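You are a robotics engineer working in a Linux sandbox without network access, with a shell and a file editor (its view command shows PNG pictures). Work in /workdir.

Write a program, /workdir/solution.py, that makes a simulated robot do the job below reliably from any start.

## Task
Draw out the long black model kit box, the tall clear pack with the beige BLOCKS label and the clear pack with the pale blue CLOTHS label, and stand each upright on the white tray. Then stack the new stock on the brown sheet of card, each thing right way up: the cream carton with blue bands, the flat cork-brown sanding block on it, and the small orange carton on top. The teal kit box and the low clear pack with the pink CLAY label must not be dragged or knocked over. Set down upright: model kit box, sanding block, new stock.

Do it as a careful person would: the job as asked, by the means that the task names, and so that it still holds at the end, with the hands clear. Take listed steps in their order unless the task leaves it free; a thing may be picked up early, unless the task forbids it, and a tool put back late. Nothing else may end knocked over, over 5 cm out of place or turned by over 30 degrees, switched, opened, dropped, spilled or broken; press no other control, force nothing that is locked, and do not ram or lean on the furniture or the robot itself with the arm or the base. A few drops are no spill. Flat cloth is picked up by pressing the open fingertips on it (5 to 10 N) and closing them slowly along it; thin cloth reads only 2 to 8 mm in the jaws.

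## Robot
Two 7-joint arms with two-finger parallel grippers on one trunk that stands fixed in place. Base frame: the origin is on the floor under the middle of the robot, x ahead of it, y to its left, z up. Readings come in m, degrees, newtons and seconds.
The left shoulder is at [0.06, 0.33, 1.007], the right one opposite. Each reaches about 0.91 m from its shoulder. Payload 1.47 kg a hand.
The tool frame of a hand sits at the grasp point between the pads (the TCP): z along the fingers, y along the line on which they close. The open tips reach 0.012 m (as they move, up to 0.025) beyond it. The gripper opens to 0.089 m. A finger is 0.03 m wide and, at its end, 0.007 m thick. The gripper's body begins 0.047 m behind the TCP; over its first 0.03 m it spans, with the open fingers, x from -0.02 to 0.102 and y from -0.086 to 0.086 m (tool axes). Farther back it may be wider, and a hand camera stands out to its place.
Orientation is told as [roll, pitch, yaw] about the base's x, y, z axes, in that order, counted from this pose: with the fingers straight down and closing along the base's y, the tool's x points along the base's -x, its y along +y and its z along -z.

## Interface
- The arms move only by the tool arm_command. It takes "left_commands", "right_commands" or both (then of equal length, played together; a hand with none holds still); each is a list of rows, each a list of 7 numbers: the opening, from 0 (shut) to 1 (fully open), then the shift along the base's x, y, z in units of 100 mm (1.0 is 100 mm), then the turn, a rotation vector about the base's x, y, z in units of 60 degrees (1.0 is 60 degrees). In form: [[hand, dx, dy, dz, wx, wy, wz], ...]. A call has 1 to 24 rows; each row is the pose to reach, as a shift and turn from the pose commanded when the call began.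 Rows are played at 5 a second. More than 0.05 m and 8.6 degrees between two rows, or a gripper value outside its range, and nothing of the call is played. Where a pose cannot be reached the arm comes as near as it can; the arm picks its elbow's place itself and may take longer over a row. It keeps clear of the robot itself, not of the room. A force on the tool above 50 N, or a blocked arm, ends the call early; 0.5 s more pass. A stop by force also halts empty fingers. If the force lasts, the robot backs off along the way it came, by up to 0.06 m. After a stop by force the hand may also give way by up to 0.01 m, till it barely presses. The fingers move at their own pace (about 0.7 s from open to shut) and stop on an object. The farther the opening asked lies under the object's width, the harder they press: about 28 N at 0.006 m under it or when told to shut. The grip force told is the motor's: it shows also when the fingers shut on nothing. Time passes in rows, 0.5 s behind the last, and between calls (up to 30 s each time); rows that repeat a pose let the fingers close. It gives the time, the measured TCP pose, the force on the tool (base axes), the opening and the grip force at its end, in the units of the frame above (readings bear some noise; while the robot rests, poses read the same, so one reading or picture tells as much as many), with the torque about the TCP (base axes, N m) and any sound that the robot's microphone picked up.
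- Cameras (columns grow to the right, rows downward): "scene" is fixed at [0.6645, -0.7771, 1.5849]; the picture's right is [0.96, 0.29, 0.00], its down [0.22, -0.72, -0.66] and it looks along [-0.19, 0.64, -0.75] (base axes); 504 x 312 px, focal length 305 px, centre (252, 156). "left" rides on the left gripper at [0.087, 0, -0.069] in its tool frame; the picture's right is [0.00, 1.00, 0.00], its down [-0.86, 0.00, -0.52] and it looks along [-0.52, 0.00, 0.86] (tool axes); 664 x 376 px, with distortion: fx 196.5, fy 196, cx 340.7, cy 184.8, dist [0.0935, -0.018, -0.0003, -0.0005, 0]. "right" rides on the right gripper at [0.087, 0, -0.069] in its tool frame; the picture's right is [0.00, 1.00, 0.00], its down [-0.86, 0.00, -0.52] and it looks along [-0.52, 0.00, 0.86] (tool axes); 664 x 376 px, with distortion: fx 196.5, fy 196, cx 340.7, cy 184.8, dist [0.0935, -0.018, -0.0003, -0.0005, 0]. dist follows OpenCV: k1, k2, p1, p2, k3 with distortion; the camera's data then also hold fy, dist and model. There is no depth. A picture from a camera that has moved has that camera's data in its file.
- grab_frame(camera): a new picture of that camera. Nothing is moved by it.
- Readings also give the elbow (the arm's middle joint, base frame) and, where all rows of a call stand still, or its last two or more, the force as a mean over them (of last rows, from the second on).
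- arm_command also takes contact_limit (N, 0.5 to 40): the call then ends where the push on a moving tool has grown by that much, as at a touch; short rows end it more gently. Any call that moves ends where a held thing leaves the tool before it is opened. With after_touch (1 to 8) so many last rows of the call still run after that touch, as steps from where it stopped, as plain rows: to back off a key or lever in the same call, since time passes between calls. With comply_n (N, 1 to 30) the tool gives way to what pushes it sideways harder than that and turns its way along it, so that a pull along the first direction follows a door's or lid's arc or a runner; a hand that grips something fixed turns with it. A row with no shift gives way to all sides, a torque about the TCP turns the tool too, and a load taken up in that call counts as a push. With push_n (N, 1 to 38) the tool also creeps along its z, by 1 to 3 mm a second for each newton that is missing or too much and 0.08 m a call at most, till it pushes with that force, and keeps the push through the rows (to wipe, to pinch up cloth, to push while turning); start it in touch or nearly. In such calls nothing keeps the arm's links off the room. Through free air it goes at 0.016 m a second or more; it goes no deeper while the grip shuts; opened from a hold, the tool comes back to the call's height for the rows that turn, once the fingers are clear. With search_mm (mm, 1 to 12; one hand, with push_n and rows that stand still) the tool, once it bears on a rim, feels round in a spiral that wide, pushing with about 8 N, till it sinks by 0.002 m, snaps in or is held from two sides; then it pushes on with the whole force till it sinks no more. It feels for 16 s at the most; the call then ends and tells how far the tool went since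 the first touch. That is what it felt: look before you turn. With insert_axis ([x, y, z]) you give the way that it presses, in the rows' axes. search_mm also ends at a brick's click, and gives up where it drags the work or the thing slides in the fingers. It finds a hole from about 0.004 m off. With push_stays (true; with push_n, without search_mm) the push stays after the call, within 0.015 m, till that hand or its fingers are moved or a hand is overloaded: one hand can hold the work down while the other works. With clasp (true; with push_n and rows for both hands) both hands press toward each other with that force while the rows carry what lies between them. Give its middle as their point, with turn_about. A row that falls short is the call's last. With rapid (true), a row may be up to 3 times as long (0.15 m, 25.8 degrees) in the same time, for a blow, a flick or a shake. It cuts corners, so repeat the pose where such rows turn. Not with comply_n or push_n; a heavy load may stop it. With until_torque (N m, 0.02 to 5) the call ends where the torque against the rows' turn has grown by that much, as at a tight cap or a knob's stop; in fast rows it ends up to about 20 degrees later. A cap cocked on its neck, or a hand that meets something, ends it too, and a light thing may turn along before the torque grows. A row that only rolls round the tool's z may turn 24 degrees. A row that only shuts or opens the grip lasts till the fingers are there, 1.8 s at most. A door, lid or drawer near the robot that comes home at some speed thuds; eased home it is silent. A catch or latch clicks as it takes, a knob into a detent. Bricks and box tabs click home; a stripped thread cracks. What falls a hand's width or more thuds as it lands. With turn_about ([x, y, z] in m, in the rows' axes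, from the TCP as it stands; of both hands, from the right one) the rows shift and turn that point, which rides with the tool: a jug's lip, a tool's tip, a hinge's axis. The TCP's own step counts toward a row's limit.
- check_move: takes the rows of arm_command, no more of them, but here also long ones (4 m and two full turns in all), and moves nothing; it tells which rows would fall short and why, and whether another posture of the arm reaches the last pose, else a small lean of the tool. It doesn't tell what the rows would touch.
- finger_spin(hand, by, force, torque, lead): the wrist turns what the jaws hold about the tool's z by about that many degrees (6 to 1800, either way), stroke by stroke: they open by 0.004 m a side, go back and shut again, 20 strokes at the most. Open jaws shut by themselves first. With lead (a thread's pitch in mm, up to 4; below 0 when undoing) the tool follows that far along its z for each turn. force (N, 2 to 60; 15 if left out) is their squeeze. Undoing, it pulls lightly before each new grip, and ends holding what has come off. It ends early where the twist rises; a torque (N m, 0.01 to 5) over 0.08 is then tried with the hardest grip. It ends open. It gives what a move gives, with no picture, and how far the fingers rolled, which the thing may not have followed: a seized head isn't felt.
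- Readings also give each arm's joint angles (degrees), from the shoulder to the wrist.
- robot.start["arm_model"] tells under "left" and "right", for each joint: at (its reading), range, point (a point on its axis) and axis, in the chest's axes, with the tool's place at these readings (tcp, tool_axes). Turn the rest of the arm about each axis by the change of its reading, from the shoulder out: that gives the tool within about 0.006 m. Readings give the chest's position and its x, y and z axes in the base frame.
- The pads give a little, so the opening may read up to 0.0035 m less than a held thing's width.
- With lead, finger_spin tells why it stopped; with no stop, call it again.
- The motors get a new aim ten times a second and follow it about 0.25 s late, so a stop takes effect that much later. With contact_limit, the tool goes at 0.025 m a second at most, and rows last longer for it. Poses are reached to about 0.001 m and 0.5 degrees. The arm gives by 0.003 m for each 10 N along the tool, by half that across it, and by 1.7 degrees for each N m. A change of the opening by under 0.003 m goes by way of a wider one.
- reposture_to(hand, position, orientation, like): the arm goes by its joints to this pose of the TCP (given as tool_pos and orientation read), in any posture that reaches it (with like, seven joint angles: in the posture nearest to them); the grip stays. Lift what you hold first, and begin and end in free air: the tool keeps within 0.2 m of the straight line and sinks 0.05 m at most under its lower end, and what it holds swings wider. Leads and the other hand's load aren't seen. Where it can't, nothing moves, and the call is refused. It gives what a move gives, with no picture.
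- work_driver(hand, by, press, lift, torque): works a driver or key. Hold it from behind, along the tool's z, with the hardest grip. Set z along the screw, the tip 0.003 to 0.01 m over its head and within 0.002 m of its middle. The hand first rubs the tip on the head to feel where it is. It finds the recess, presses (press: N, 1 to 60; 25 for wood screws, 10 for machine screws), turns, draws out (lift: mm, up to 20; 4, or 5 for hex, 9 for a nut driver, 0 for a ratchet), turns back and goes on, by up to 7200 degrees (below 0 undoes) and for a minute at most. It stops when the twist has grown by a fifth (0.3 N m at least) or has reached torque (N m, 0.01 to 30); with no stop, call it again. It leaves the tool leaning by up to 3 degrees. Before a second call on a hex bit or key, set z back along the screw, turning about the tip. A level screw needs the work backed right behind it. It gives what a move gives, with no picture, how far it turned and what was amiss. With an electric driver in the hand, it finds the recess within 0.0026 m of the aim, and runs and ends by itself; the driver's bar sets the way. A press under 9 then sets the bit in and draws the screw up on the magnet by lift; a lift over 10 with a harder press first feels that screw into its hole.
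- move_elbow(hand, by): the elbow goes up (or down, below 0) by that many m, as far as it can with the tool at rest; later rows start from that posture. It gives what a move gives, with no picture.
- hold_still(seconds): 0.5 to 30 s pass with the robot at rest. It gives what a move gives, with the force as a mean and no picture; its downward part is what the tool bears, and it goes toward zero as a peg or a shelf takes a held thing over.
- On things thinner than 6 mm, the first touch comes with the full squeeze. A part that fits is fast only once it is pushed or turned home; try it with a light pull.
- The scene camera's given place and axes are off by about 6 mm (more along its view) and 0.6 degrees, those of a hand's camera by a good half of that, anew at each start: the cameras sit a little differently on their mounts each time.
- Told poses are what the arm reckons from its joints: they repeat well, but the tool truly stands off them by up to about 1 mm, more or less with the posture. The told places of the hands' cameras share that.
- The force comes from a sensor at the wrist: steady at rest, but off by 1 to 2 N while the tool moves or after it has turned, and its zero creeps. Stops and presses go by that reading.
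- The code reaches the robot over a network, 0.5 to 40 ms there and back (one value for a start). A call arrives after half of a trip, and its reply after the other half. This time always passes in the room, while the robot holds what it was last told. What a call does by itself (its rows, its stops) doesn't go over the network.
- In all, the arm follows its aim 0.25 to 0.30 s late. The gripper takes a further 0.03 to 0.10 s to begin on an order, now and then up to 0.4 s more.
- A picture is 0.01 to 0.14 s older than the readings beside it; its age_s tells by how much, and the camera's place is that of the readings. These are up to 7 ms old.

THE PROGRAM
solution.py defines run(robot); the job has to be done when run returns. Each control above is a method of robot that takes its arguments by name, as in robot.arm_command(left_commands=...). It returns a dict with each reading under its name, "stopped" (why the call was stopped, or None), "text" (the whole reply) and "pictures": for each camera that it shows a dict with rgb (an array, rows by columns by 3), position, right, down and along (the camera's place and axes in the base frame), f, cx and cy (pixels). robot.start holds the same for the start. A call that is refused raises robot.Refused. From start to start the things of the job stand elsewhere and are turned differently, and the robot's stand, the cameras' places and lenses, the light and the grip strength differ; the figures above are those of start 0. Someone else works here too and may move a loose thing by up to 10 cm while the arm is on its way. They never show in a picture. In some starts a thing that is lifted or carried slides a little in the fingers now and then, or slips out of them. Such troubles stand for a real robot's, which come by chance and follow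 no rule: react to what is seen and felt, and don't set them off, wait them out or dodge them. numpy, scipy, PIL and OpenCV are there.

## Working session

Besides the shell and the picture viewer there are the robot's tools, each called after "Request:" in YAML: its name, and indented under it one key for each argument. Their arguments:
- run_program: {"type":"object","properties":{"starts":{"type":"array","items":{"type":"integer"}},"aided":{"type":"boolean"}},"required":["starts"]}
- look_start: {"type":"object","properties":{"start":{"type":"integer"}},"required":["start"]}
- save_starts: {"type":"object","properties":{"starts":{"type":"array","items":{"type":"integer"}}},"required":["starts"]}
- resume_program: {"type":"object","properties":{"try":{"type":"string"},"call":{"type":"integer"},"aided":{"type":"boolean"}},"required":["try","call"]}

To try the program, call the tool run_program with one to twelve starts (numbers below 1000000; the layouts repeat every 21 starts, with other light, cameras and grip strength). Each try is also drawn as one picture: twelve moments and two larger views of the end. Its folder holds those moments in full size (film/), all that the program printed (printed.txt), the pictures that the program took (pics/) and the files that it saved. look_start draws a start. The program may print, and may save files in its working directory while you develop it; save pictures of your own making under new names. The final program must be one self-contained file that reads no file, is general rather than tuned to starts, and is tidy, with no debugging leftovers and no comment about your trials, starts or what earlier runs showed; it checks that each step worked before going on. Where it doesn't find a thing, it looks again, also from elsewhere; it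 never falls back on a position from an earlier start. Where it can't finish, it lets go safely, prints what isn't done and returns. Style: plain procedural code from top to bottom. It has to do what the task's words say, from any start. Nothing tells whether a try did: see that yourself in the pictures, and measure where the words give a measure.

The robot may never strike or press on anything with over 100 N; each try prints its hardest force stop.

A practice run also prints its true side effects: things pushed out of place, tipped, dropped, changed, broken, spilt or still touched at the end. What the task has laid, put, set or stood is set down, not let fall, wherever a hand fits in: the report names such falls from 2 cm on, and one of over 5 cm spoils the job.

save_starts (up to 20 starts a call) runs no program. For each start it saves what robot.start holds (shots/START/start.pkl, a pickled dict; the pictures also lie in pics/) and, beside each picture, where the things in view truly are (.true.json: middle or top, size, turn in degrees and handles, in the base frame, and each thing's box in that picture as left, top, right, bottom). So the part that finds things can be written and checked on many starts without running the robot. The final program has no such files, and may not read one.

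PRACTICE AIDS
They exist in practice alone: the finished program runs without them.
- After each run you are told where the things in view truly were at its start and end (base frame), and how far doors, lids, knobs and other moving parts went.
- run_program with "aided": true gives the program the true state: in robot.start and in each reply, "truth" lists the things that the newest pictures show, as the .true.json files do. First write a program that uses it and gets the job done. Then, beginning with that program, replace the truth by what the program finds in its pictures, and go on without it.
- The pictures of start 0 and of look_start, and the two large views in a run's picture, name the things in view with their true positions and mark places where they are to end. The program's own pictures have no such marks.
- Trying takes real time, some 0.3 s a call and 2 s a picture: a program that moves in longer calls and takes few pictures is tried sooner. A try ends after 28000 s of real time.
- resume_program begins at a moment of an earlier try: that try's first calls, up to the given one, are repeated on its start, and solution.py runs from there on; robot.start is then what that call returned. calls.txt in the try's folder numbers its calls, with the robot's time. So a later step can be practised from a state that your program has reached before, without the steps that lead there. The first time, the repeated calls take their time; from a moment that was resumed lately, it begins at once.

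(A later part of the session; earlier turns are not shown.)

Request:
run_program:
  starts: [420,421,422,423,424,425,426,427,428,429,430]

```text
start 420: the program ran to its end; ended at 296 s after 155 calls; force stops 0; side effects: none; picture: runs/054_start420/film.png
truly, at the start (base frame, m): model kit box middle [0.52, -0.028, 0.892], turned -90.0 degrees; drying tray middle [0.56, -0.361, 0.806], turned 0.0 degrees; sanding block pack middle [0.505, -0.096, 0.859], turned -90.0 degrees; cloth pack middle [0.515, -0.156, 0.844], turned -90.0 degrees; putty box middle [0.465, 0.347, 0.838], turned 14.0 degrees; cardboard sheet middle [0.55, -0.05, 0.802], turned 0.0 degrees; sanding block middle [0.605, 0.182, 0.815], turned 66.0 degrees; sanding sponge pack middle [0.493, 0.492, 0.822], turned -123.0 degrees; model kit box middle [0.58, 0.055, 0.894], turned -90.0 degrees; clay pack middle [0.52, -0.215, 0.823], turned 0.0 degrees; printed cockpit middle [0.77, 0.16, 0.814], turned -70.0 degrees; turret print middle [0.79, -0.018, 0.921], turned -90.0 degrees; steel parts tray middle [0.77, 0.2, 0.81], turned -88.0 degrees; printed turret middle [0.77, 0.24, 0.817], turned -70.0 degrees; loaded build plate middle [0.79, -0.05, 0.856], turned -90.0 degrees
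truly, at the end (base frame, m): model kit box middle [0.559, -0.423, 0.892], turned -90.0 degrees; drying tray middle [0.56, -0.361, 0.806], turned 0.0 degrees; sanding block pack middle [0.629, -0.29, 0.859], turned -90.0 degrees; cloth pack middle [0.49, -0.287, 0.844], turned -90.0 degrees; putty box middle [0.517, -0.088, 0.842], turned 0.0 degrees; cardboard sheet middle [0.55, -0.05, 0.802], turned 0.0 degrees; sanding block middle [0.516, -0.088, 0.895], turned 0.0 degrees; sanding sponge pack middle [0.516, -0.088, 0.932], turned -90.0 degrees; model kit box middle [0.58, 0.055, 0.894], turned -90.0 degrees; clay pack middle [0.52, -0.215, 0.823], turned 0.0 degrees; support raft middle [0.45, -0.6, 0.812], turned -90.0 degrees; printed hull middle [0.55, -0.65, 0.815], turned -90.0 degrees
truly, parts that move: curing chamber door turns from 0 (shut) to 115 (open) degrees: 0 at the start, 0 to 0 on the way, 0 at the end; kitchen scale tare button slides from 0 (shut) to 2 (open) mm: -0 at the start, -0 to -0 on the way, -0 at the end
The job is done.

start 421: the program ran to its end; ended at 304 s after 152 calls; force stops 0; side effects: none; picture: runs/054_start421/film.png
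truly, at the start (base frame, m): model kit box middle [0.52, 0.022, 0.892], turned -90.0 degrees; drying tray middle [0.56, -0.311, 0.806], turned 0.0 degrees; sanding block pack middle [0.484, -0.08, 0.859], turned 71.0 degrees; cloth pack middle [0.612, -0.083, 0.844], turned 0.0 degrees; putty box middle [0.545, 0.29, 0.838], turned -89.0 degrees; cardboard sheet middle [0.55, 0.0, 0.802], turned 0.0 degrees; sanding block middle [0.643, 0.267, 0.815], turned -88.0 degrees; sanding sponge pack middle [0.506, 0.495, 0.822], turned 168.0 degrees; model kit box middle [0.58, 0.105, 0.894], turned -90.0 degrees; clay pack middle [0.52, -0.166, 0.823], turned 0.0 degrees
truly, at the end (base frame, m): model kit box middle [0.557, -0.375, 0.892], turned -90.0 degrees; drying tray middle [0.56, -0.311, 0.806], turned 0.0 degrees; sanding block pack middle [0.629, -0.242, 0.859], turned 90.0 degrees; cloth pack middle [0.487, -0.262, 0.844], turned 0.0 degrees; putty box middle [0.512, -0.04, 0.842], turned 0.0 degrees; cardboard sheet middle [0.55, 0.0, 0.802], turned 0.0 degrees; sanding block middle [0.512, -0.04, 0.895], turned 0.0 degrees; sanding sponge pack middle [0.515, -0.04, 0.932], turned 90.0 degrees; model kit box middle [0.58, 0.105, 0.894], turned -90.0 degrees; clay pack middle [0.52, -0.166, 0.823], turned 0.0 degrees; support raft middle [0.45, -0.55, 0.812], turned -90.0 degrees; printed hull middle [0.55, -0.6, 0.815], turned -90.0 degrees
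truly, parts that move: curing chamber door turns from 0 (shut) to 115 (open) degrees: 0 at the start, 0 to 0 on the way, 0 at the end; kitchen scale tare button slides from 0 (shut) to 2 (open) mm: -0 at the start, -0 to -0 on the way, -0 at the end
The job is done.

start 422: the program ran to its end; ended at 329 s after 177 calls; force stops 0; side effects: none; picture: runs/054_start422/film.png
truly, at the start (base frame, m): model kit box middle [0.47, -0.028, 0.892], turned -90.0 degrees; drying tray middle [0.51, -0.361, 0.806], turned 0.0 degrees; sanding block pack middle [0.455, -0.096, 0.859], turned -90.0 degrees; cloth pack middle [0.465, -0.156, 0.844], turned -90.0 degrees; putty box middle [0.532, 0.433, 0.838], turned -67.0 degrees; cardboard sheet middle [0.5, -0.05, 0.802], turned 0.0 degrees; sanding block middle [0.544, 0.175, 0.815], turned 8.0 degrees; sanding sponge pack middle [0.42, 0.235, 0.822], turned 29.0 degrees; model kit box middle [0.53, 0.055, 0.894], turned -90.0 degrees; clay pack middle [0.47, -0.215, 0.823], turned 0.0 degrees; cockpit print middle [0.74, -0.08, 0.918], turned -90.0 degrees; turret print middle [0.74, -0.018, 0.921], turned -90.0 degrees; loaded build plate middle [0.74, -0.05, 0.856], turned -90.0 degrees
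truly, at the end (base frame, m): model kit box middle [0.509, -0.425, 0.892], turned -89.0 degrees; drying tray middle [0.51, -0.361, 0.806], turned 0.0 degrees; sanding block pack middle [0.579, -0.293, 0.859], turned -90.0 degrees; cloth pack middle [0.44, -0.291, 0.844], turned -90.0 degrees; putty box middle [0.463, -0.09, 0.842], turned -1.0 degrees; cardboard sheet middle [0.5, -0.05, 0.802], turned 0.0 degrees; sanding block middle [0.463, -0.09, 0.895], turned 0.0 degrees; sanding sponge pack middle [0.464, -0.091, 0.932], turned 90.0 degrees; model kit box middle [0.53, 0.055, 0.894], turned -90.0 degrees; clay pack middle [0.47, -0.215, 0.823], turned 0.0 degrees; support raft middle [0.4, -0.6, 0.812], turned -90.0 degrees; printed hull middle [0.5, -0.65, 0.815], turned -90.0 degrees; printed cockpit middle [0.67, 0.42, 0.812], turned -90.0 degrees; printed collar middle [0.67, 0.51, 0.813], turned -50.0 degrees
truly, parts that move: curing chamber door turns from 0 (shut) to 115 (open) degrees: 0 at the start, 0 to 0 on the way, 0 at the end
Looking again: the cream carton is not where it was
The job is done.

start 423: the program ran to its end; ended at 297 s after 157 calls; force stops 0; side effects: none; picture: runs/054_start423/film.png
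truly, at the start (base frame, m): model kit box middle [0.52, 0.022, 0.892], turned -90.0 degrees; drying tray middle [0.56, -0.311, 0.806], turned 0.0 degrees; sanding block pack middle [0.505, -0.046, 0.859], turned -90.0 degrees; cloth pack middle [0.515, -0.106, 0.844], turned -90.0 degrees; putty box middle [0.572, 0.265, 0.838], turned -22.0 degrees; cardboard sheet middle [0.55, 0.0, 0.802], turned 0.0 degrees; sanding block middle [0.627, 0.402, 0.815], turned 80.0 degrees; sanding sponge pack middle [0.441, 0.385, 0.822], turned 34.0 degrees; model kit box middle [0.58, 0.105, 0.894], turned -90.0 degrees; clay pack middle [0.52, -0.165, 0.823], turned 0.0 degrees; cockpit print middle [0.79, -0.03, 0.918], turned -90.0 degrees; loaded build plate middle [0.79, 0.0, 0.856], turned -90.0 degrees; turret print middle [0.79, 0.032, 0.921], turned -90.0 degrees; printed cockpit middle [0.77, 0.21, 0.814], turned -70.0 degrees
truly, at the end (base frame, m): model kit box middle [0.558, -0.375, 0.892], turned -90.0 degrees; drying tray middle [0.56, -0.311, 0.806], turned 0.0 degrees; sanding block pack middle [0.63, -0.239, 0.859], turned -90.0 degrees; cloth pack middle [0.49, -0.241, 0.844], turned -90.0 degrees; putty box middle [0.515, -0.039, 0.842], turned 0.0 degrees; cardboard sheet middle [0.55, 0.0, 0.802], turned 0.0 degrees; sanding block middle [0.515, -0.039, 0.895], turned 0.0 degrees; sanding sponge pack middle [0.515, -0.039, 0.932], turned 90.0 degrees; model kit box middle [0.58, 0.105, 0.894], turned -90.0 degrees; clay pack middle [0.52, -0.165, 0.823], turned 0.0 degrees; support raft middle [0.45, -0.55, 0.812], turned -90.0 degrees; printed hull middle [0.55, -0.6, 0.815], turned -90.0 degrees
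truly, parts that move: curing chamber door turns from 0 (shut) to 115 (open) degrees: 0 at the start, 0 to 0 on the way, 0 at the end
The job is done.

start 424: the program ran to its end; ended at 364 s after 197 calls; force stops 0; side effects: none; picture: runs/054_start424/film.png
truly, at the start (base frame, m): model kit box middle [0.47, 0.022, 0.892], turned -90.0 degrees; drying tray middle [0.51, -0.311, 0.806], turned 0.0 degrees; sanding block pack middle [0.455, -0.046, 0.859], turned -90.0 degrees; cloth pack middle [0.577, -0.08, 0.844], turned -84.0 degrees; putty box middle [0.54, 0.23, 0.838], turned 161.0 degrees; cardboard sheet middle [0.5, 0.0, 0.802], turned 0.0 degrees; sanding block middle [0.557, 0.406, 0.815], turned 49.0 degrees; sanding sponge pack middle [0.483, 0.572, 0.822], turned 176.0 degrees; model kit box middle [0.53, 0.105, 0.894], turned -90.0 degrees; clay pack middle [0.47, -0.164, 0.823], turned 1.0 degrees; printed cockpit middle [0.72, 0.21, 0.814], turned -70.0 degrees; printed turret middle [0.72, 0.29, 0.817], turned -70.0 degrees; steel parts tray middle [0.72, 0.25, 0.81], turned -88.0 degrees; turret print middle [0.74, 0.032, 0.921], turned -90.0 degrees; cockpit print middle [0.74, -0.03, 0.918], turned -90.0 degrees; printed cockpit middle [0.67, 0.47, 0.812], turned -90.0 degrees
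truly, at the end (base frame, m): model kit box middle [0.508, -0.373, 0.892], turned -90.0 degrees; drying tray middle [0.51, -0.311, 0.806], turned 0.0 degrees; sanding block pack middle [0.58, -0.238, 0.859], turned -90.0 degrees; cloth pack middle [0.441, -0.261, 0.844], turned 0.0 degrees; putty box middle [0.467, -0.038, 0.842], turned 179.0 degrees; cardboard sheet middle [0.5, 0.0, 0.802], turned 0.0 degrees; sanding block middle [0.465, -0.038, 0.895], turned 0.0 degrees; sanding sponge pack middle [0.465, -0.038, 0.932], turned 90.0 degrees; model kit box middle [0.53, 0.106, 0.894], turned -90.0 degrees; clay pack middle [0.47, -0.164, 0.823], turned 1.0 degrees; support raft middle [0.4, -0.55, 0.812], turned -90.0 degrees; printed hull middle [0.5, -0.6, 0.815], turned -90.0 degrees; printed cockpit middle [0.67, 0.47, 0.812], turned -90.0 degrees
truly, parts that move: curing chamber door turns from 0 (shut) to 115 (open) degrees: 0 at the start, 0 to 0 on the way, 0 at the end; kitchen scale tare button slides from 0 (shut) to 2 (open) mm: -0 at the start, -0 to -0 on the way, -0 at the end
Looking again: the sanding block is not where it was
Looking again: the orange carton slipped out of the fingers
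Looking again: the orange carton slipped out of the fingers
The job is done.

start 425: the program ran to its end; ended at 299 s after 155 calls; force stops 0; side effects: none; picture: runs/054_start425/film.png
truly, at the start (base frame, m): model kit box middle [0.47, -0.028, 0.892], turned -90.0 degrees; drying tray middle [0.51, -0.361, 0.806], turned 0.0 degrees; sanding block pack middle [0.455, -0.096, 0.859], turned -90.0 degrees; cloth pack middle [0.465, -0.156, 0.844], turned -90.0 degrees; putty box middle [0.463, 0.446, 0.838], turned 45.0 degrees; cardboard sheet middle [0.5, -0.05, 0.802], turned 0.0 degrees; sanding block middle [0.576, 0.336, 0.815], turned 1.0 degrees; sanding sponge pack middle [0.465, 0.218, 0.822], turned 11.0 degrees; model kit box middle [0.53, 0.055, 0.894], turned -90.0 degrees; clay pack middle [0.47, -0.215, 0.823], turned 0.0 degrees; cockpit print middle [0.74, -0.08, 0.918], turned -90.0 degrees; turret print middle [0.74, -0.018, 0.921], turned -90.0 degrees; loaded build plate middle [0.74, -0.05, 0.856], turned -90.0 degrees
truly, at the end (base frame, m): model kit box middle [0.51, -0.426, 0.892], turned -90.0 degrees; drying tray middle [0.51, -0.361, 0.806], turned 0.0 degrees; sanding block pack middle [0.58, -0.29, 0.859], turned -90.0 degrees; cloth pack middle [0.441, -0.291, 0.844], turned -90.0 degrees; putty box middle [0.466, -0.089, 0.842], turned -1.0 degrees; cardboard sheet middle [0.5, -0.05, 0.802], turned 0.0 degrees; sanding block middle [0.467, -0.089, 0.895], turned 0.0 degrees; sanding sponge pack middle [0.466, -0.089, 0.932], turned 89.0 degrees; model kit box middle [0.53, 0.055, 0.894], turned -90.0 degrees; clay pack middle [0.47, -0.215, 0.823], turned 0.0 degrees; support raft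 middle [0.4, -0.6, 0.812], turned -90.0 degrees; printed hull middle [0.5, -0.65, 0.815], turned -90.0 degrees; printed cockpit middle [0.67, 0.42, 0.812], turned -90.0 degrees; printed collar middle [0.67, 0.51, 0.813], turned -50.0 degrees
truly, parts that move: curing chamber door turns from 0 (shut) to 115 (open) degrees: 0 at the start, 0 to 0 on the way, 0 at the end; kitchen scale tare button slides from 0 (shut) to 2 (open) mm: -0 at the start, -0 to -0 on the way, -0 at the end
The job is done.

start 426: the program ran to its end; ended at 347 s after 186 calls; force stops 0; side effects: none; picture: runs/054_start426/film.png
truly, at the start (base frame, m): model kit box middle [0.52, 0.072, 0.892], turned -90.0 degrees; drying tray middle [0.56, -0.261, 0.806], turned 0.0 degrees; sanding block pack middle [0.505, 0.004, 0.859], turned -90.0 degrees; cloth pack middle [0.515, -0.056, 0.844], turned -90.0 degrees; putty box middle [0.617, 0.262, 0.838], turned 169.0 degrees; cardboard sheet middle [0.55, 0.05, 0.802], turned 0.0 degrees; sanding block middle [0.617, 0.432, 0.815], turned 35.0 degrees; sanding sponge pack middle [0.578, 0.572, 0.822], turned -98.0 degrees; model kit box middle [0.58, 0.155, 0.894], turned -90.0 degrees; clay pack middle [0.52, -0.115, 0.823], turned 0.0 degrees
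truly, at the end (base frame, m): model kit box middle [0.56, -0.325, 0.892], turned -89.0 degrees; drying tray middle [0.56, -0.261, 0.806], turned 0.0 degrees; sanding block pack middle [0.63, -0.192, 0.859], turned -90.0 degrees; cloth pack middle [0.49, -0.191, 0.844], turned -90.0 degrees; putty box middle [0.517, 0.013, 0.842], turned 180.0 degrees; cardboard sheet middle [0.55, 0.05, 0.802], turned 0.0 degrees; sanding block middle [0.516, 0.013, 0.895], turned 0.0 degrees; sanding sponge pack middle [0.516, 0.013, 0.932], turned -90.0 degrees; model kit box middle [0.58, 0.155, 0.894], turned -90.0 degrees; clay pack middle [0.52, -0.115, 0.823], turned 0.0 degrees; support raft middle [0.45, -0.5, 0.812], turned -90.0 degrees; printed hull middle [0.55, -0.55, 0.815], turned -90.0 degrees
truly, parts that move: curing chamber door turns from 0 (shut) to 115 (open) degrees: 0 at the start, 0 to 0 on the way, 0 at the end
Looking again: the sanding block slipped out of the fingers
The job is done.

start 427: the program ran to its end; ended at 303 s after 157 calls; force stops 0; side effects: none; picture: runs/054_start427/film.png
truly, at the start (base frame, m): model kit box middle [0.57, -0.028, 0.892], turned -90.0 degrees; drying tray middle [0.61, -0.361, 0.806], turned 0.0 degrees; sanding block pack middle [0.692, -0.155, 0.859], turned -134.0 degrees; cloth pack middle [0.565, -0.156, 0.844], turned -90.0 degrees; putty box middle [0.48, 0.214, 0.838], turned 87.0 degrees; cardboard sheet middle [0.6, -0.05, 0.802], turned 0.0 degrees; sanding block middle [0.618, 0.207, 0.815], turned 167.0 degrees; sanding sponge pack middle [0.564, 0.465, 0.822], turned 70.0 degrees; model kit box middle [0.63, 0.055, 0.894], turned -90.0 degrees; clay pack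 middle [0.57, -0.216, 0.823], turned 0.0 degrees; cockpit print middle [0.84, -0.08, 0.918], turned -90.0 degrees
truly, at the end (base frame, m): model kit box middle [0.609, -0.426, 0.892], turned -90.0 degrees; drying tray middle [0.61, -0.361, 0.806], turned 0.0 degrees; sanding block pack middle [0.678, -0.291, 0.859], turned -90.0 degrees; cloth pack middle [0.54, -0.292, 0.844], turned -90.0 degrees; putty box middle [0.567, -0.089, 0.842], turned 0.0 degrees; cardboard sheet middle [0.6, -0.05, 0.802], turned 0.0 degrees; sanding block middle [0.564, -0.091, 0.895], turned -180.0 degrees; sanding sponge pack middle [0.565, -0.09, 0.932], turned 90.0 degrees; model kit box middle [0.63, 0.055, 0.894], turned -90.0 degrees; clay pack middle [0.57, -0.216, 0.823], turned 0.0 degrees; support raft middle [0.5, -0.6, 0.812], turned -90.0 degrees; printed hull middle [0.6, -0.65, 0.815], turned -90.0 degrees
truly, parts that move: curing chamber door turns from 0 (shut) to 115 (open) degrees: 0 at the start, 0 to 0 on the way, 0 at the end
The job is done.

start 428: the program ran to its end; ended at 301 s after 156 calls; force stops 0; side effects: none; picture: runs/054_start428/film.png
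truly, at the start (base frame, m): model kit box middle [0.47, -0.028, 0.892], turned -90.0 degrees; drying tray middle [0.51, -0.361, 0.806], turned 0.0 degrees; sanding block pack middle [0.455, -0.096, 0.859], turned -90.0 degrees; cloth pack middle [0.465, -0.156, 0.844], turned -90.0 degrees; putty box middle [0.377, 0.21, 0.838], turned -95.0 degrees; cardboard sheet middle [0.5, -0.05, 0.802], turned 0.0 degrees; sanding block middle [0.554, 0.189, 0.815], turned -10.0 degrees; sanding sponge pack middle [0.432, 0.406, 0.822], turned 25.0 degrees; model kit box middle [0.53, 0.055, 0.894], turned -90.0 degrees; clay pack middle [0.47, -0.215, 0.823], turned 0.0 degrees; cockpit print middle [0.74, -0.08, 0.918], turned -90.0 degrees; turret print middle [0.74, -0.018, 0.921], turned -90.0 degrees; loaded build plate middle [0.74, -0.05, 0.856], turned -90.0 degrees
truly, at the end (base frame, m): model kit box middle [0.51, -0.425, 0.892], turned -90.0 degrees; drying tray middle [0.51, -0.361, 0.806], turned 0.0 degrees; sanding block pack middle [0.581, -0.289, 0.859], turned -90.0 degrees; cloth pack middle [0.441, -0.289, 0.844], turned -90.0 degrees; putty box middle [0.464, -0.091, 0.842], turned 0.0 degrees; cardboard sheet middle [0.5, -0.05, 0.802], turned 0.0 degrees; sanding block middle [0.465, -0.092, 0.895], turned 0.0 degrees; sanding sponge pack middle [0.466, -0.092, 0.932], turned 90.0 degrees; model kit box middle [0.53, 0.056, 0.894], turned -90.0 degrees; clay pack middle [0.47, -0.215, 0.823], turned 0.0 degrees; support raft middle [0.4, -0.6, 0.812], turned -90.0 degrees; printed hull middle [0.5, -0.65, 0.815], turned -90.0 degrees; printed cockpit middle [0.67, 0.42, 0.812], turned -90.0 degrees; printed collar middle [0.67, 0.51, 0.813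], turned -50.0 degrees
truly, parts that move: curing chamber door turns from 0 (shut) to 115 (open) degrees: 0 at the start, 0 to 0 on the way, 0 at the end
The job is done.

start 429: the program ran to its end; ended at 327 s after 172 calls; force stops 0; side effects: none; picture: runs/054_start429/film.png
truly, at the start (base frame, m): model kit box middle [0.52, -0.028, 0.892], turned -90.0 degrees; drying tray middle [0.56, -0.361, 0.806], turned 0.0 degrees; sanding block pack middle [0.505, -0.096, 0.859], turned -90.0 degrees; cloth pack middle [0.515, -0.156, 0.844], turned -90.0 degrees; putty box middle [0.461, 0.197, 0.838], turned -40.0 degrees; cardboard sheet middle [0.55, -0.05, 0.802], turned 0.0 degrees; sanding block middle [0.628, 0.191, 0.815], turned 98.0 degrees; sanding sponge pack middle [0.514, 0.403, 0.822], turned 123.0 degrees; model kit box middle [0.58, 0.055, 0.894], turned -90.0 degrees; clay pack middle [0.52, -0.215, 0.823], turned 0.0 degrees; cockpit print middle [0.79, -0.08, 0.918], turned -90.0 degrees; turret print middle [0.79, -0.018, 0.921], turned -90.0 degrees; loaded build plate middle [0.79, -0.05, 0.856], turned -90.0 degrees
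truly, at the end (base frame, m): model kit box middle [0.559, -0.425, 0.892], turned -90.0 degrees; drying tray middle [0.56, -0.361, 0.806], turned 0.0 degrees; sanding block pack middle [0.63, -0.29, 0.859], turned -90.0 degrees; cloth pack middle [0.49, -0.291, 0.844], turned -90.0 degrees; putty box middle [0.513, -0.09, 0.842], turned 0.0 degrees; cardboard sheet middle [0.55, -0.05, 0.802], turned 0.0 degrees; sanding block middle [0.515, -0.09, 0.895], turned 0.0 degrees; sanding sponge pack middle [0.513, -0.09, 0.932], turned 90.0 degrees; model kit box middle [0.58, 0.055, 0.894], turned -90.0 degrees; clay pack middle [0.52, -0.215, 0.823], turned 0.0 degrees; support raft middle [0.45, -0.6, 0.812], turned -90.0 degrees; printed hull middle [0.55, -0.65, 0.815], turned -90.0 degrees
truly, parts that move: curing chamber door turns from 0 (shut) to 115 (open) degrees: 0 at the start, 0 to 0 on the way, 0 at the end; kitchen scale tare button slides from 0 (shut) to 2 (open) mm: -0 at the start, -0 to -0 on the way, -0 at the end
Looking again: the sanding block slipped out of the fingers
The job is done.

start 430: the program ran to its end; ended at 300 s after 157 calls; force stops 0; side effects: none; picture: runs/054_start430/film.png
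truly, at the start (base frame, m): model kit box middle [0.47, 0.022, 0.892], turned -90.0 degrees; drying tray middle [0.51, -0.311, 0.806], turned 0.0 degrees; sanding block pack middle [0.455, -0.046, 0.859], turned -90.0 degrees; cloth pack middle [0.465, -0.106, 0.844], turned -90.0 degrees; putty box middle [0.437, 0.28, 0.838], turned -58.0 degrees; cardboard sheet middle [0.5, 0.0, 0.802], turned 0.0 degrees; sanding block middle [0.558, 0.241, 0.815], turned -84.0 degrees; sanding sponge pack middle [0.463, 0.434, 0.822], turned -32.0 degrees; model kit box middle [0.53, 0.105, 0.894], turned -90.0 degrees; clay pack middle [0.47, -0.165, 0.823], turned 0.0 degrees; printed cockpit middle [0.72, 0.21, 0.814], turned -70.0 degrees; printed turret middle [0.72, 0.29, 0.817], turned -70.0 degrees; steel parts tray middle [0.72, 0.25, 0.81], turned -88.0 degrees; turret print middle [0.74, 0.032, 0.921], turned -90.0 degrees; loaded build plate middle [0.74, 0.0, 0.856], turned -90.0 degrees; cockpit print middle [0.74, -0.03, 0.918], turned -90.0 degrees
truly, at the end (base frame, m): model kit box middle [0.51, -0.374, 0.892], turned -90.0 degrees; drying tray middle [0.51, -0.311, 0.806], turned 0.0 degrees; sanding block pack middle [0.58, -0.24, 0.859], turned -90.0 degrees; cloth pack middle [0.441, -0.238, 0.844], turned -90.0 degrees; putty box middle [0.464, -0.041, 0.842], turned 0.0 degrees; cardboard sheet middle [0.5, 0.0, 0.802], turned 0.0 degrees; sanding block middle [0.466, -0.041, 0.895], turned -180.0 degrees; sanding sponge pack middle [0.466, -0.041, 0.932], turned -90.0 degrees; model kit box middle [0.53, 0.105, 0.894], turned -90.0 degrees; clay pack middle [0.47, -0.165, 0.823], turned 0.0 degrees; support raft middle [0.4, -0.55, 0.812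], turned -90.0 degrees; printed hull middle [0.5, -0.6, 0.815], turned -90.0 degrees; masking tape middle [0.64, -0.575, 0.809], turned -90.0 degrees
truly, parts that move: curing chamber door turns from 0 (shut) to 115 (open) degrees: 0 at the start, 0 to 0 on the way, 0 at the end; kitchen scale tare button slides from 0 (shut) to 2 (open) mm: -0 at the start, -0 to -0 on the way, -0 at the end
The job is done.
```

Request:
run_program:
  starts: [431,432,433,434,435,436,437,438,439,440]

```text
start 431: the program ran to its end; ended at 294 s after 158 calls; force stops 0; side effects: none; picture: runs/055_start431/film.png
truly, at the start (base frame, m): model kit box middle [0.57, -0.028, 0.892], turned -90.0 degrees; drying tray middle [0.61, -0.361, 0.806], turned 0.0 degrees; sanding block pack middle [0.555, -0.096, 0.859], turned -90.0 degrees; cloth pack middle [0.565, -0.156, 0.844], turned -90.0 degrees; putty box middle [0.537, 0.184, 0.838], turned 11.0 degrees; cardboard sheet middle [0.6, -0.05, 0.802], turned 0.0 degrees; sanding block middle [0.684, 0.274, 0.815], turned 67.0 degrees; sanding sponge pack middle [0.59, 0.469, 0.822], turned 122.0 degrees; model kit box middle [0.63, 0.055, 0.894], turned -90.0 degrees; clay pack middle [0.57, -0.215, 0.823], turned 0.0 degrees
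truly, at the end (base frame, m): model kit box middle [0.609, -0.424, 0.892], turned -90.0 degrees; drying tray middle [0.61, -0.361, 0.806], turned 0.0 degrees; sanding block pack middle [0.68, -0.289, 0.859], turned -90.0 degrees; cloth pack middle [0.54, -0.289, 0.844], turned -90.0 degrees; putty box middle [0.566, -0.087, 0.842], turned 0.0 degrees; cardboard sheet middle [0.6, -0.05, 0.802], turned 0.0 degrees; sanding block middle [0.566, -0.087, 0.895], turned 0.0 degrees; sanding sponge pack middle [0.565, -0.088, 0.932], turned 90.0 degrees; model kit box middle [0.63, 0.055, 0.894], turned -90.0 degrees; clay pack middle [0.57, -0.215, 0.823], turned 0.0 degrees; support raft middle [0.5, -0.6, 0.812], turned -90.0 degrees; printed hull middle [0.6, -0.65, 0.815], turned -90.0 degrees
truly, parts that move: curing chamber door turns from 0 (shut) to 115 (open) degrees: 0 at the start, 0 to 0 on the way, 0 at the end
The job is done.

start 432: the program ran to its end; ended at 362 s after 197 calls; force stops 0; side effects: none; picture: runs/055_start432/film.png
truly, at the start (base frame, m): model kit box middle [0.52, 0.022, 0.892], turned -90.0 degrees; drying tray middle [0.56, -0.311, 0.806], turned 0.0 degrees; sanding block pack middle [0.505, -0.046, 0.859], turned -90.0 degrees; cloth pack middle [0.515, -0.106, 0.844], turned -90.0 degrees; putty box middle [0.492, 0.284, 0.838], turned 175.0 degrees; cardboard sheet middle [0.55, 0.0, 0.802], turned 0.0 degrees; sanding block middle [0.624, 0.375, 0.815], turned 125.0 degrees; sanding sponge pack middle [0.504, 0.447, 0.822], turned 37.0 degrees; model kit box middle [0.58, 0.105, 0.894], turned -90.0 degrees; clay pack middle [0.52, -0.165, 0.823], turned 0.0 degrees; printed cockpit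 middle [0.77, 0.21, 0.814], turned -70.0 degrees; turret print middle [0.79, 0.032, 0.921], turned -90.0 degrees; steel parts tray middle [0.77, 0.25, 0.81], turned -88.0 degrees; printed turret middle [0.77, 0.29, 0.817], turned -70.0 degrees; loaded build plate middle [0.79, 0.0, 0.856], turned -90.0 degrees; cockpit print middle [0.79, -0.03, 0.918], turned -90.0 degrees
truly, at the end (base frame, m): model kit box middle [0.558, -0.373, 0.892], turned -89.0 degrees; drying tray middle [0.56, -0.311, 0.806], turned 0.0 degrees; sanding block pack middle [0.63, -0.239, 0.859], turned -90.0 degrees; cloth pack middle [0.49, -0.239, 0.844], turned -90.0 degrees; putty box middle [0.495, 0.201, 0.838], turned 176.0 degrees; cardboard sheet middle [0.55, 0.0, 0.802], turned 0.0 degrees; sanding block middle [0.624, 0.375, 0.815], turned 125.0 degrees; sanding sponge pack middle [0.504, 0.447, 0.822], turned 37.0 degrees; model kit box middle [0.58, 0.105, 0.894], turned -90.0 degrees; clay pack middle [0.52, -0.165, 0.823], turned 0.0 degrees; support raft middle [0.45, -0.55, 0.812], turned -90.0 degrees; printed hull middle [0.55, -0.6, 0.815], turned -90.0 degrees
truly, parts that move: curing chamber door turns from 0 (shut) to 115 (open) degrees: 0 at the start, 0 to 0 on the way, 0 at the end
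Looking again: the cream carton slipped out of the fingers
Looking again: the cream carton slipped out of the fingers
Looking again: the cream carton slipped out of the fingers
Looking again: the hand cannot get at the cream carton
Looking again: the hand cannot get at the cream carton
Looking again: the hand cannot get at the cream carton
Looking again: the hand cannot get at the cream carton
Looking again: the hand cannot get at the cream carton
Looking again: the hand cannot get at the cream carton
Looking again: the hand cannot get at the cream carton
Looking again: the hand cannot get at the cream carton
Looking again: the hand cannot get at the cream carton
Not done: the cream carton on the card; the sanding block on the cream carton; the orange carton on the sanding block

start 433: the program ran to its end; ended at 293 s after 158 calls; force stops 0; side effects: none; picture: runs/055_start433/film.png
truly, at the start (base frame, m): model kit box middle [0.47, -0.028, 0.892], turned -90.0 degrees; drying tray middle [0.51, -0.361, 0.806], turned 0.0 degrees; sanding block pack middle [0.455, -0.096, 0.859], turned -90.0 degrees; cloth pack middle [0.465, -0.156, 0.844], turned -90.0 degrees; putty box middle [0.399, 0.196, 0.838], turned -102.0 degrees; cardboard sheet middle [0.5, -0.05, 0.802], turned 0.0 degrees; sanding block middle [0.57, 0.283, 0.815], turned 3.0 degrees; sanding sponge pack middle [0.42, 0.499, 0.822], turned -136.0 degrees; model kit box middle [0.53, 0.055, 0.894], turned -90.0 degrees; clay pack middle [0.47, -0.215, 0.823], turned 0.0 degrees; printed cockpit middle [0.72, 0.16, 0.814], turned -70.0 degrees; printed turret middle [0.72, 0.24, 0.817], turned -70.0 degrees; steel parts tray middle [0.72, 0.2, 0.81], turned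 -88.0 degrees; turret print middle [0.74, -0.018, 0.921], turned -90.0 degrees; cockpit print middle [0.74, -0.08, 0.918], turned -90.0 degrees; printed cockpit middle [0.67, 0.42, 0.812], turned -90.0 degrees
truly, at the end (base frame, m): model kit box middle [0.51, -0.424, 0.892], turned -90.0 degrees; drying tray middle [0.51, -0.361, 0.806], turned 0.0 degrees; sanding block pack middle [0.581, -0.289, 0.859], turned -90.0 degrees; cloth pack middle [0.441, -0.289, 0.844], turned -90.0 degrees; putty box middle [0.465, -0.089, 0.842], turned -180.0 degrees; cardboard sheet middle [0.5, -0.05, 0.802], turned 0.0 degrees; sanding block middle [0.466, -0.088, 0.895], turned 0.0 degrees; sanding sponge pack middle [0.466, -0.088, 0.932], turned -90.0 degrees; model kit box middle [0.53, 0.055, 0.894], turned -90.0 degrees; clay pack middle [0.47, -0.215, 0.823], turned 0.0 degrees; support raft middle [0.4, -0.6, 0.812], turned -90.0 degrees; printed hull middle [0.5, -0.65, 0.815], turned -90.0 degrees; printed cockpit middle [0.67, 0.42, 0.812], turned -90.0 degrees; printed collar middle [0.67, 0.51, 0.813], turned -50.0 degrees
truly, parts that move: curing chamber door turns from 0 (shut) to 115 (open) degrees: 0 at the start, 0 to 0 on the way, 0 at the end
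The job is done.

start 434: the program ran to its end; ended at 357 s after 203 calls; force stops 0; side effects: none; picture: runs/055_start434/film.png
truly, at the start (base frame, m): model kit box middle [0.57, 0.072, 0.892], turned -90.0 degrees; drying tray middle [0.61, -0.261, 0.806], turned 0.0 degrees; sanding block pack middle [0.555, 0.004, 0.859], turned -90.0 degrees; cloth pack middle [0.565, -0.056, 0.844], turned -90.0 degrees; putty box middle [0.525, 0.511, 0.838], turned -11.0 degrees; cardboard sheet middle [0.6, 0.05, 0.802], turned 0.0 degrees; sanding block middle [0.67, 0.256, 0.815], turned -5.0 degrees; sanding sponge pack middle [0.664, 0.627, 0.822], turned -112.0 degrees; model kit box middle [0.63, 0.155, 0.894], turned -90.0 degrees; clay pack middle [0.57, -0.115, 0.823], turned 0.0 degrees
truly, at the end (base frame, m): model kit box middle [0.611, -0.326, 0.892], turned -90.0 degrees; drying tray middle [0.61, -0.261, 0.806], turned 0.0 degrees; sanding block pack middle [0.675, -0.192, 0.859], turned -90.0 degrees; cloth pack middle [0.54, -0.191, 0.844], turned -90.0 degrees; putty box middle [0.566, 0.012, 0.842], turned 1.0 degrees; cardboard sheet middle [0.6, 0.05, 0.802], turned 0.0 degrees; sanding block middle [0.567, 0.012, 0.895], turned 0.0 degrees; sanding sponge pack middle [0.567, 0.012, 0.932], turned -90.0 degrees; model kit box middle [0.63, 0.155, 0.894], turned -90.0 degrees; clay pack middle [0.57, -0.115, 0.823], turned 0.0 degrees; support raft middle [0.5, -0.5, 0.812], turned -90.0 degrees; printed hull middle [0.6, -0.55, 0.815], turned -90.0 degrees
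truly, parts that move: kitchen scale tare button slides from 0 (shut) to 2 (open) mm: -0 at the start, -0 to -0 on the way, -0 at the end; curing chamber door turns from 0 (shut) to 115 (open) degrees: 0 at the start, 0 to 0 on the way, 0 at the end
Looking again: the fingers met something on their way round the cream carton
Looking again: the cream carton slipped out of the fingers
The job is done.

start 435: the program ran to its end; ended at 312 s after 169 calls; force stops 0; side effects: none; picture: runs/055_start435/film.png
truly, at the start (base frame, m): model kit box middle [0.47, 0.022, 0.892], turned -90.0 degrees; drying tray middle [0.51, -0.311, 0.806], turned 0.0 degrees; sanding block pack middle [0.455, -0.046, 0.859], turned -90.0 degrees; cloth pack middle [0.465, -0.106, 0.844], turned -90.0 degrees; putty box middle [0.465, 0.392, 0.838], turned -172.0 degrees; cardboard sheet middle [0.5, 0.0, 0.802], turned 0.0 degrees; sanding block middle [0.563, 0.213, 0.815], turned -165.0 degrees; sanding sponge pack middle [0.443, 0.484, 0.822], turned 103.0 degrees; model kit box middle [0.53, 0.105, 0.894], turned -90.0 degrees; clay pack middle [0.47, -0.165, 0.823], turned 0.0 degrees; printed cockpit middle [0.72, 0.21, 0.814], turned -70.0 degrees; printed turret middle [0.72, 0.29, 0.817], turned -70.0 degrees; steel parts tray middle [0.72, 0.25, 0.81], turned -88.0 degrees; cockpit print middle [0.74, -0.03, 0.918], turned -90.0 degrees; turret print middle [0.74, 0.032, 0.921], turned -90.0 degrees; printed cockpit middle [0.67, 0.47, 0.812], turned -90.0 degrees
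truly, at the end (base frame, m): model kit box middle [0.51, -0.372, 0.892], turned -90.0 degrees; drying tray middle [0.51, -0.311, 0.806], turned 0.0 degrees; sanding block pack middle [0.58, -0.239, 0.859], turned -90.0 degrees; cloth pack middle [0.44, -0.236, 0.844], turned -90.0 degrees; putty box middle [0.467, -0.038, 0.842], turned 180.0 degrees; cardboard sheet middle [0.5, 0.0, 0.802], turned 0.0 degrees; sanding block middle [0.467, -0.038, 0.895], turned 180.0 degrees; sanding sponge pack middle [0.466, -0.038, 0.932], turned 90.0 degrees; model kit box middle [0.53, 0.106, 0.894], turned -90.0 degrees; clay pack middle [0.47, -0.165, 0.823], turned 0.0 degrees; support raft middle [0.4, -0.55, 0.812], turned -90.0 degrees; printed hull middle [0.5, -0.6, 0.815], turned -90.0 degrees; printed cockpit middle [0.67, 0.47, 0.812], turned -90.0 degrees; masking tape middle [0.64, -0.575, 0.809], turned -90.0 degrees
truly, parts that move: curing chamber door turns from 0 (shut) to 115 (open) degrees: 0 at the start, 0 to 0 on the way, 0 at the end
The job is done.

start 436: the program ran to its end; ended at 328 s after 172 calls; force stops 0; side effects: none; picture: runs/055_start436/film.png
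truly, at the start (base frame, m): model kit box middle [0.52, 0.022, 0.892], turned -90.0 degrees; drying tray middle [0.56, -0.311, 0.806], turned 0.0 degrees; sanding block pack middle [0.653, -0.095, 0.859], turned -11.0 degrees; cloth pack middle [0.472, -0.073, 0.844], turned -79.0 degrees; putty box middle [0.448, 0.354, 0.838], turned -147.0 degrees; cardboard sheet middle [0.55, 0.0, 0.802], turned 0.0 degrees; sanding block middle [0.617, 0.311, 0.815], turned -122.0 degrees; sanding sponge pack middle [0.431, 0.545, 0.822], turned 30.0 degrees; model kit box middle [0.58, 0.105, 0.894], turned -90.0 degrees; clay pack middle [0.52, -0.166, 0.823], turned 0.0 degrees; cockpit print middle [0.79, -0.03, 0.918], turned -90.0 degrees; loaded build plate middle [0.79, 0.0, 0.856], turned -90.0 degrees; turret print middle [0.79, 0.032, 0.921], turned -90.0 degrees
truly, at the end (base frame, m): model kit box middle [0.56, -0.376, 0.892], turned -90.0 degrees; drying tray middle [0.56, -0.311, 0.806], turned 0.0 degrees; sanding block pack middle [0.632, -0.24, 0.859], turned -89.0 degrees; cloth pack middle [0.491, -0.263, 0.844], turned 0.0 degrees; putty box middle [0.516, -0.04, 0.842], turned 180.0 degrees; cardboard sheet middle [0.55, 0.0, 0.802], turned 0.0 degrees; sanding block middle [0.516, -0.04, 0.895], turned -180.0 degrees; sanding sponge pack middle [0.515, -0.041, 0.932], turned 90.0 degrees; model kit box middle [0.58, 0.105, 0.894], turned -90.0 degrees; clay pack middle [0.52, -0.166, 0.823], turned 0.0 degrees; support raft middle [0.45, -0.55, 0.812], turned -90.0 degrees; printed hull middle [0.55, -0.6, 0.815], turned -90.0 degrees
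truly, parts that move: curing chamber door turns from 0 (shut) to 115 (open) degrees: 0 at the start, 0 to 0 on the way, 0 at the end; kitchen scale tare button slides from 0 (shut) to 2 (open) mm: -0 at the start, -0 to -0 on the way, -0 at the end
Looking again: the sanding block slipped out of the fingers
The job is done.

start 437: the program ran to its end; ended at 287 s after 155 calls; force stops 0; side effects: none; picture: runs/055_start437/film.png
truly, at the start (base frame, m): model kit box middle [0.52, 0.022, 0.892], turned -90.0 degrees; drying tray middle [0.56, -0.311, 0.806], turned 0.0 degrees; sanding block pack middle [0.505, -0.046, 0.859], turned -90.0 degrees; cloth pack middle [0.515, -0.106, 0.844], turned -90.0 degrees; putty box middle [0.532, 0.257, 0.838], turned 85.0 degrees; cardboard sheet middle [0.55, 0.0, 0.802], turned 0.0 degrees; sanding block middle [0.638, 0.23, 0.815], turned -67.0 degrees; sanding sponge pack middle [0.472, 0.523, 0.822], turned -59.0 degrees; model kit box middle [0.58, 0.105, 0.894], turned -90.0 degrees; clay pack middle [0.52, -0.165, 0.823], turned 0.0 degrees
truly, at the end (base frame, m): model kit box middle [0.56, -0.377, 0.892], turned -90.0 degrees; drying tray middle [0.56, -0.311, 0.806], turned 0.0 degrees; sanding block pack middle [0.631, -0.244, 0.859], turned -90.0 degrees; cloth pack middle [0.491, -0.242, 0.844], turned -90.0 degrees; putty box middle [0.517, -0.04, 0.842], turned 0.0 degrees; cardboard sheet middle [0.55, 0.0, 0.802], turned 0.0 degrees; sanding block middle [0.516, -0.039, 0.895], turned 179.0 degrees; sanding sponge pack middle [0.515, -0.039, 0.932], turned -91.0 degrees; model kit box middle [0.58, 0.105, 0.894], turned -90.0 degrees; clay pack middle [0.52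, -0.165, 0.823], turned 0.0 degrees; support raft middle [0.45, -0.55, 0.812], turned -90.0 degrees; printed hull middle [0.55, -0.6, 0.815], turned -90.0 degrees
truly, parts that move: curing chamber door turns from 0 (shut) to 115 (open) degrees: 0 at the start, 0 to 0 on the way, 0 at the end
The job is done.

start 438: the program ran to its end; ended at 356 s after 192 calls; force stops 0; side effects: none; picture: runs/055_start438/film.png
truly, at the start (base frame, m): model kit box middle [0.57, 0.022, 0.892], turned -90.0 degrees; drying tray middle [0.61, -0.311, 0.806], turned 0.0 degrees; sanding block pack middle [0.555, -0.046, 0.859], turned -90.0 degrees; cloth pack middle [0.565, -0.106, 0.844], turned -90.0 degrees; putty box middle [0.487, 0.254, 0.838], turned -9.0 degrees; cardboard sheet middle [0.6, 0.0, 0.802], turned 0.0 degrees; sanding block middle [0.672, 0.379, 0.815], turned 21.0 degrees; sanding sponge pack middle [0.486, 0.401, 0.822], turned -29.0 degrees; model kit box middle [0.63, 0.105, 0.894], turned -90.0 degrees; clay pack middle [0.57, -0.165, 0.823], turned 0.0 degrees
truly, at the end (base frame, m): model kit box middle [0.608, -0.373, 0.892], turned -90.0 degrees; drying tray middle [0.61, -0.311, 0.806], turned 0.0 degrees; sanding block pack middle [0.68, -0.239, 0.859], turned -90.0 degrees; cloth pack middle [0.539, -0.239, 0.844], turned -90.0 degrees; putty box middle [0.566, -0.038, 0.842], turned 0.0 degrees; cardboard sheet middle [0.6, 0.0, 0.802], turned 0.0 degrees; sanding block middle [0.567, -0.039, 0.895], turned 0.0 degrees; sanding sponge pack middle [0.565, -0.038, 0.932], turned -90.0 degrees; model kit box middle [0.63, 0.105, 0.894], turned -90.0 degrees; clay pack middle [0.569, -0.168,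 0.823], turned -1.0 degrees; support raft middle [0.5, -0.55, 0.812], turned -90.0 degrees
truly, parts that move: kitchen scale tare button slides from 0 (shut) to 2 (open) mm: -0 at the start, -0 to -0 on the way, -0 at the end; curing chamber door turns from 0 (shut) to 115 (open) degrees: 0 at the start, 0 to 0 on the way, 0 at the end
Looking again: the BLOCKS pack slipped out of the fingers
Looking again: the sanding block slipped out of the fingers
The job is done.

start 439: the program ran to its end; ended at 292 s after 153 calls; force stops 0; side effects: none; picture: runs/055_start439/film.png
truly, at the start (base frame, m): model kit box middle [0.47, 0.072, 0.892], turned -90.0 degrees; drying tray middle [0.51, -0.261, 0.806], turned 0.0 degrees; sanding block pack middle [0.592, -0.049, 0.859], turned -90.0 degrees; cloth pack middle [0.465, -0.056, 0.844], turned -90.0 degrees; putty box middle [0.481, 0.531, 0.838], turned -173.0 degrees; cardboard sheet middle [0.5, 0.05, 0.802], turned 0.0 degrees; sanding block middle [0.516, 0.332, 0.815], turned 150.0 degrees; sanding sponge pack middle [0.39, 0.283, 0.822], turned 7.0 degrees; model kit box middle [0.53, 0.155, 0.894], turned -90.0 degrees; clay pack middle [0.47, -0.118, 0.823], turned 0.0 degrees; cockpit print middle [0.74, 0.02, 0.918], turned -90.0 degrees; turret print middle [0.74, 0.082, 0.921], turned -90.0 degrees; loaded build plate middle [0.74, 0.05, 0.856], turned -90.0 degrees; printed cockpit middle [0.72, 0.26, 0.814], turned -70.0 degrees; steel parts tray middle [0.72, 0.3, 0.81], turned -88.0 degrees; printed turret middle [0.72, 0.34, 0.817], turned -70.0 degrees
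truly, at the end (base frame, m): model kit box middle [0.51, -0.325, 0.892], turned -90.0 degrees; drying tray middle [0.511, -0.261, 0.806], turned 0.0 degrees; sanding block pack middle [0.58, -0.192, 0.859], turned -90.0 degrees; cloth pack middle [0.441, -0.189, 0.844], turned -90.0 degrees; putty box middle [0.465, 0.012, 0.842], turned 180.0 degrees; cardboard sheet middle [0.5, 0.05, 0.802], turned 0.0 degrees; sanding block middle [0.466, 0.012, 0.895], turned 180.0 degrees; sanding sponge pack middle [0.467, 0.012, 0.932], turned -90.0 degrees; model kit box middle [0.53, 0.155, 0.894], turned -90.0 degrees; clay pack middle [0.47, -0.118, 0.823], turned 0.0 degrees; support raft middle [0.4, -0.5, 0.812], turned -90.0 degrees; printed hull middle [0.5, -0.55, 0.815], turned -90.0 degrees; masking tape middle [0.64, -0.525, 0.809], turned -90.0 degrees; printed cockpit middle [0.67, 0.52, 0.812], turned -90.0 degrees
truly, parts that move: curing chamber door turns from 0 (shut) to 115 (open) degrees: 0 at the start, 0 to 0 on the way, 0 at the end
The job is done.

start 440: the program ran to its end; ended at 295 s after 155 calls; force stops 0; side effects: none; picture: runs/055_start440/film.png
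truly, at the start (base frame, m): model kit box middle [0.52, -0.028, 0.892], turned -90.0 degrees; drying tray middle [0.56, -0.361, 0.806], turned 0.0 degrees; sanding block pack middle [0.505, -0.096, 0.859], turned -90.0 degrees; cloth pack middle [0.515, -0.156, 0.844], turned -90.0 degrees; putty box middle [0.613, 0.342, 0.838], turned 34.0 degrees; cardboard sheet middle [0.55, -0.05, 0.802], turned 0.0 degrees; sanding block middle [0.61, 0.19, 0.815], turned -131.0 degrees; sanding sponge pack middle [0.562, 0.524, 0.822], turned -10.0 degrees; model kit box middle [0.58, 0.055, 0.894], turned -90.0 degrees; clay pack middle [0.52, -0.215, 0.823], turned 0.0 degrees; cockpit print middle [0.79, -0.08, 0.918], turned -90.0 degrees; turret print middle [0.79, -0.018, 0.921], turned -90.0 degrees; loaded build plate middle [0.79, -0.05, 0.856], turned -90.0 degrees
truly, at the end (base frame, m): model kit box middle [0.558, -0.425, 0.892], turned -90.0 degrees; drying tray middle [0.56, -0.361, 0.806], turned 0.0 degrees; sanding block pack middle [0.63, -0.29, 0.859], turned -90.0 degrees; cloth pack middle [0.49, -0.288, 0.844], turned -90.0 degrees; putty box middle [0.515, -0.089, 0.842], turned 0.0 degrees; cardboard sheet middle [0.55, -0.05, 0.802], turned 0.0 degrees; sanding block middle [0.514, -0.089, 0.895], turned 180.0 degrees; sanding sponge pack middle [0.513, -0.089, 0.932], turned -90.0 degrees; model kit box middle [0.58, 0.055, 0.894], turned -90.0 degrees; clay pack middle [0.52, -0.215, 0.823], turned 0.0 degrees; support raft middle [0.45, -0.6, 0.812], turned -90.0 degrees; printed hull middle [0.55, -0.65, 0.815], turned -90.0 degrees
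truly, parts that move: curing chamber door turns from 0 (shut) to 115 (open) degrees: 0 at the start, 0 to 0 on the way, 0 at the end
The job is done.
```

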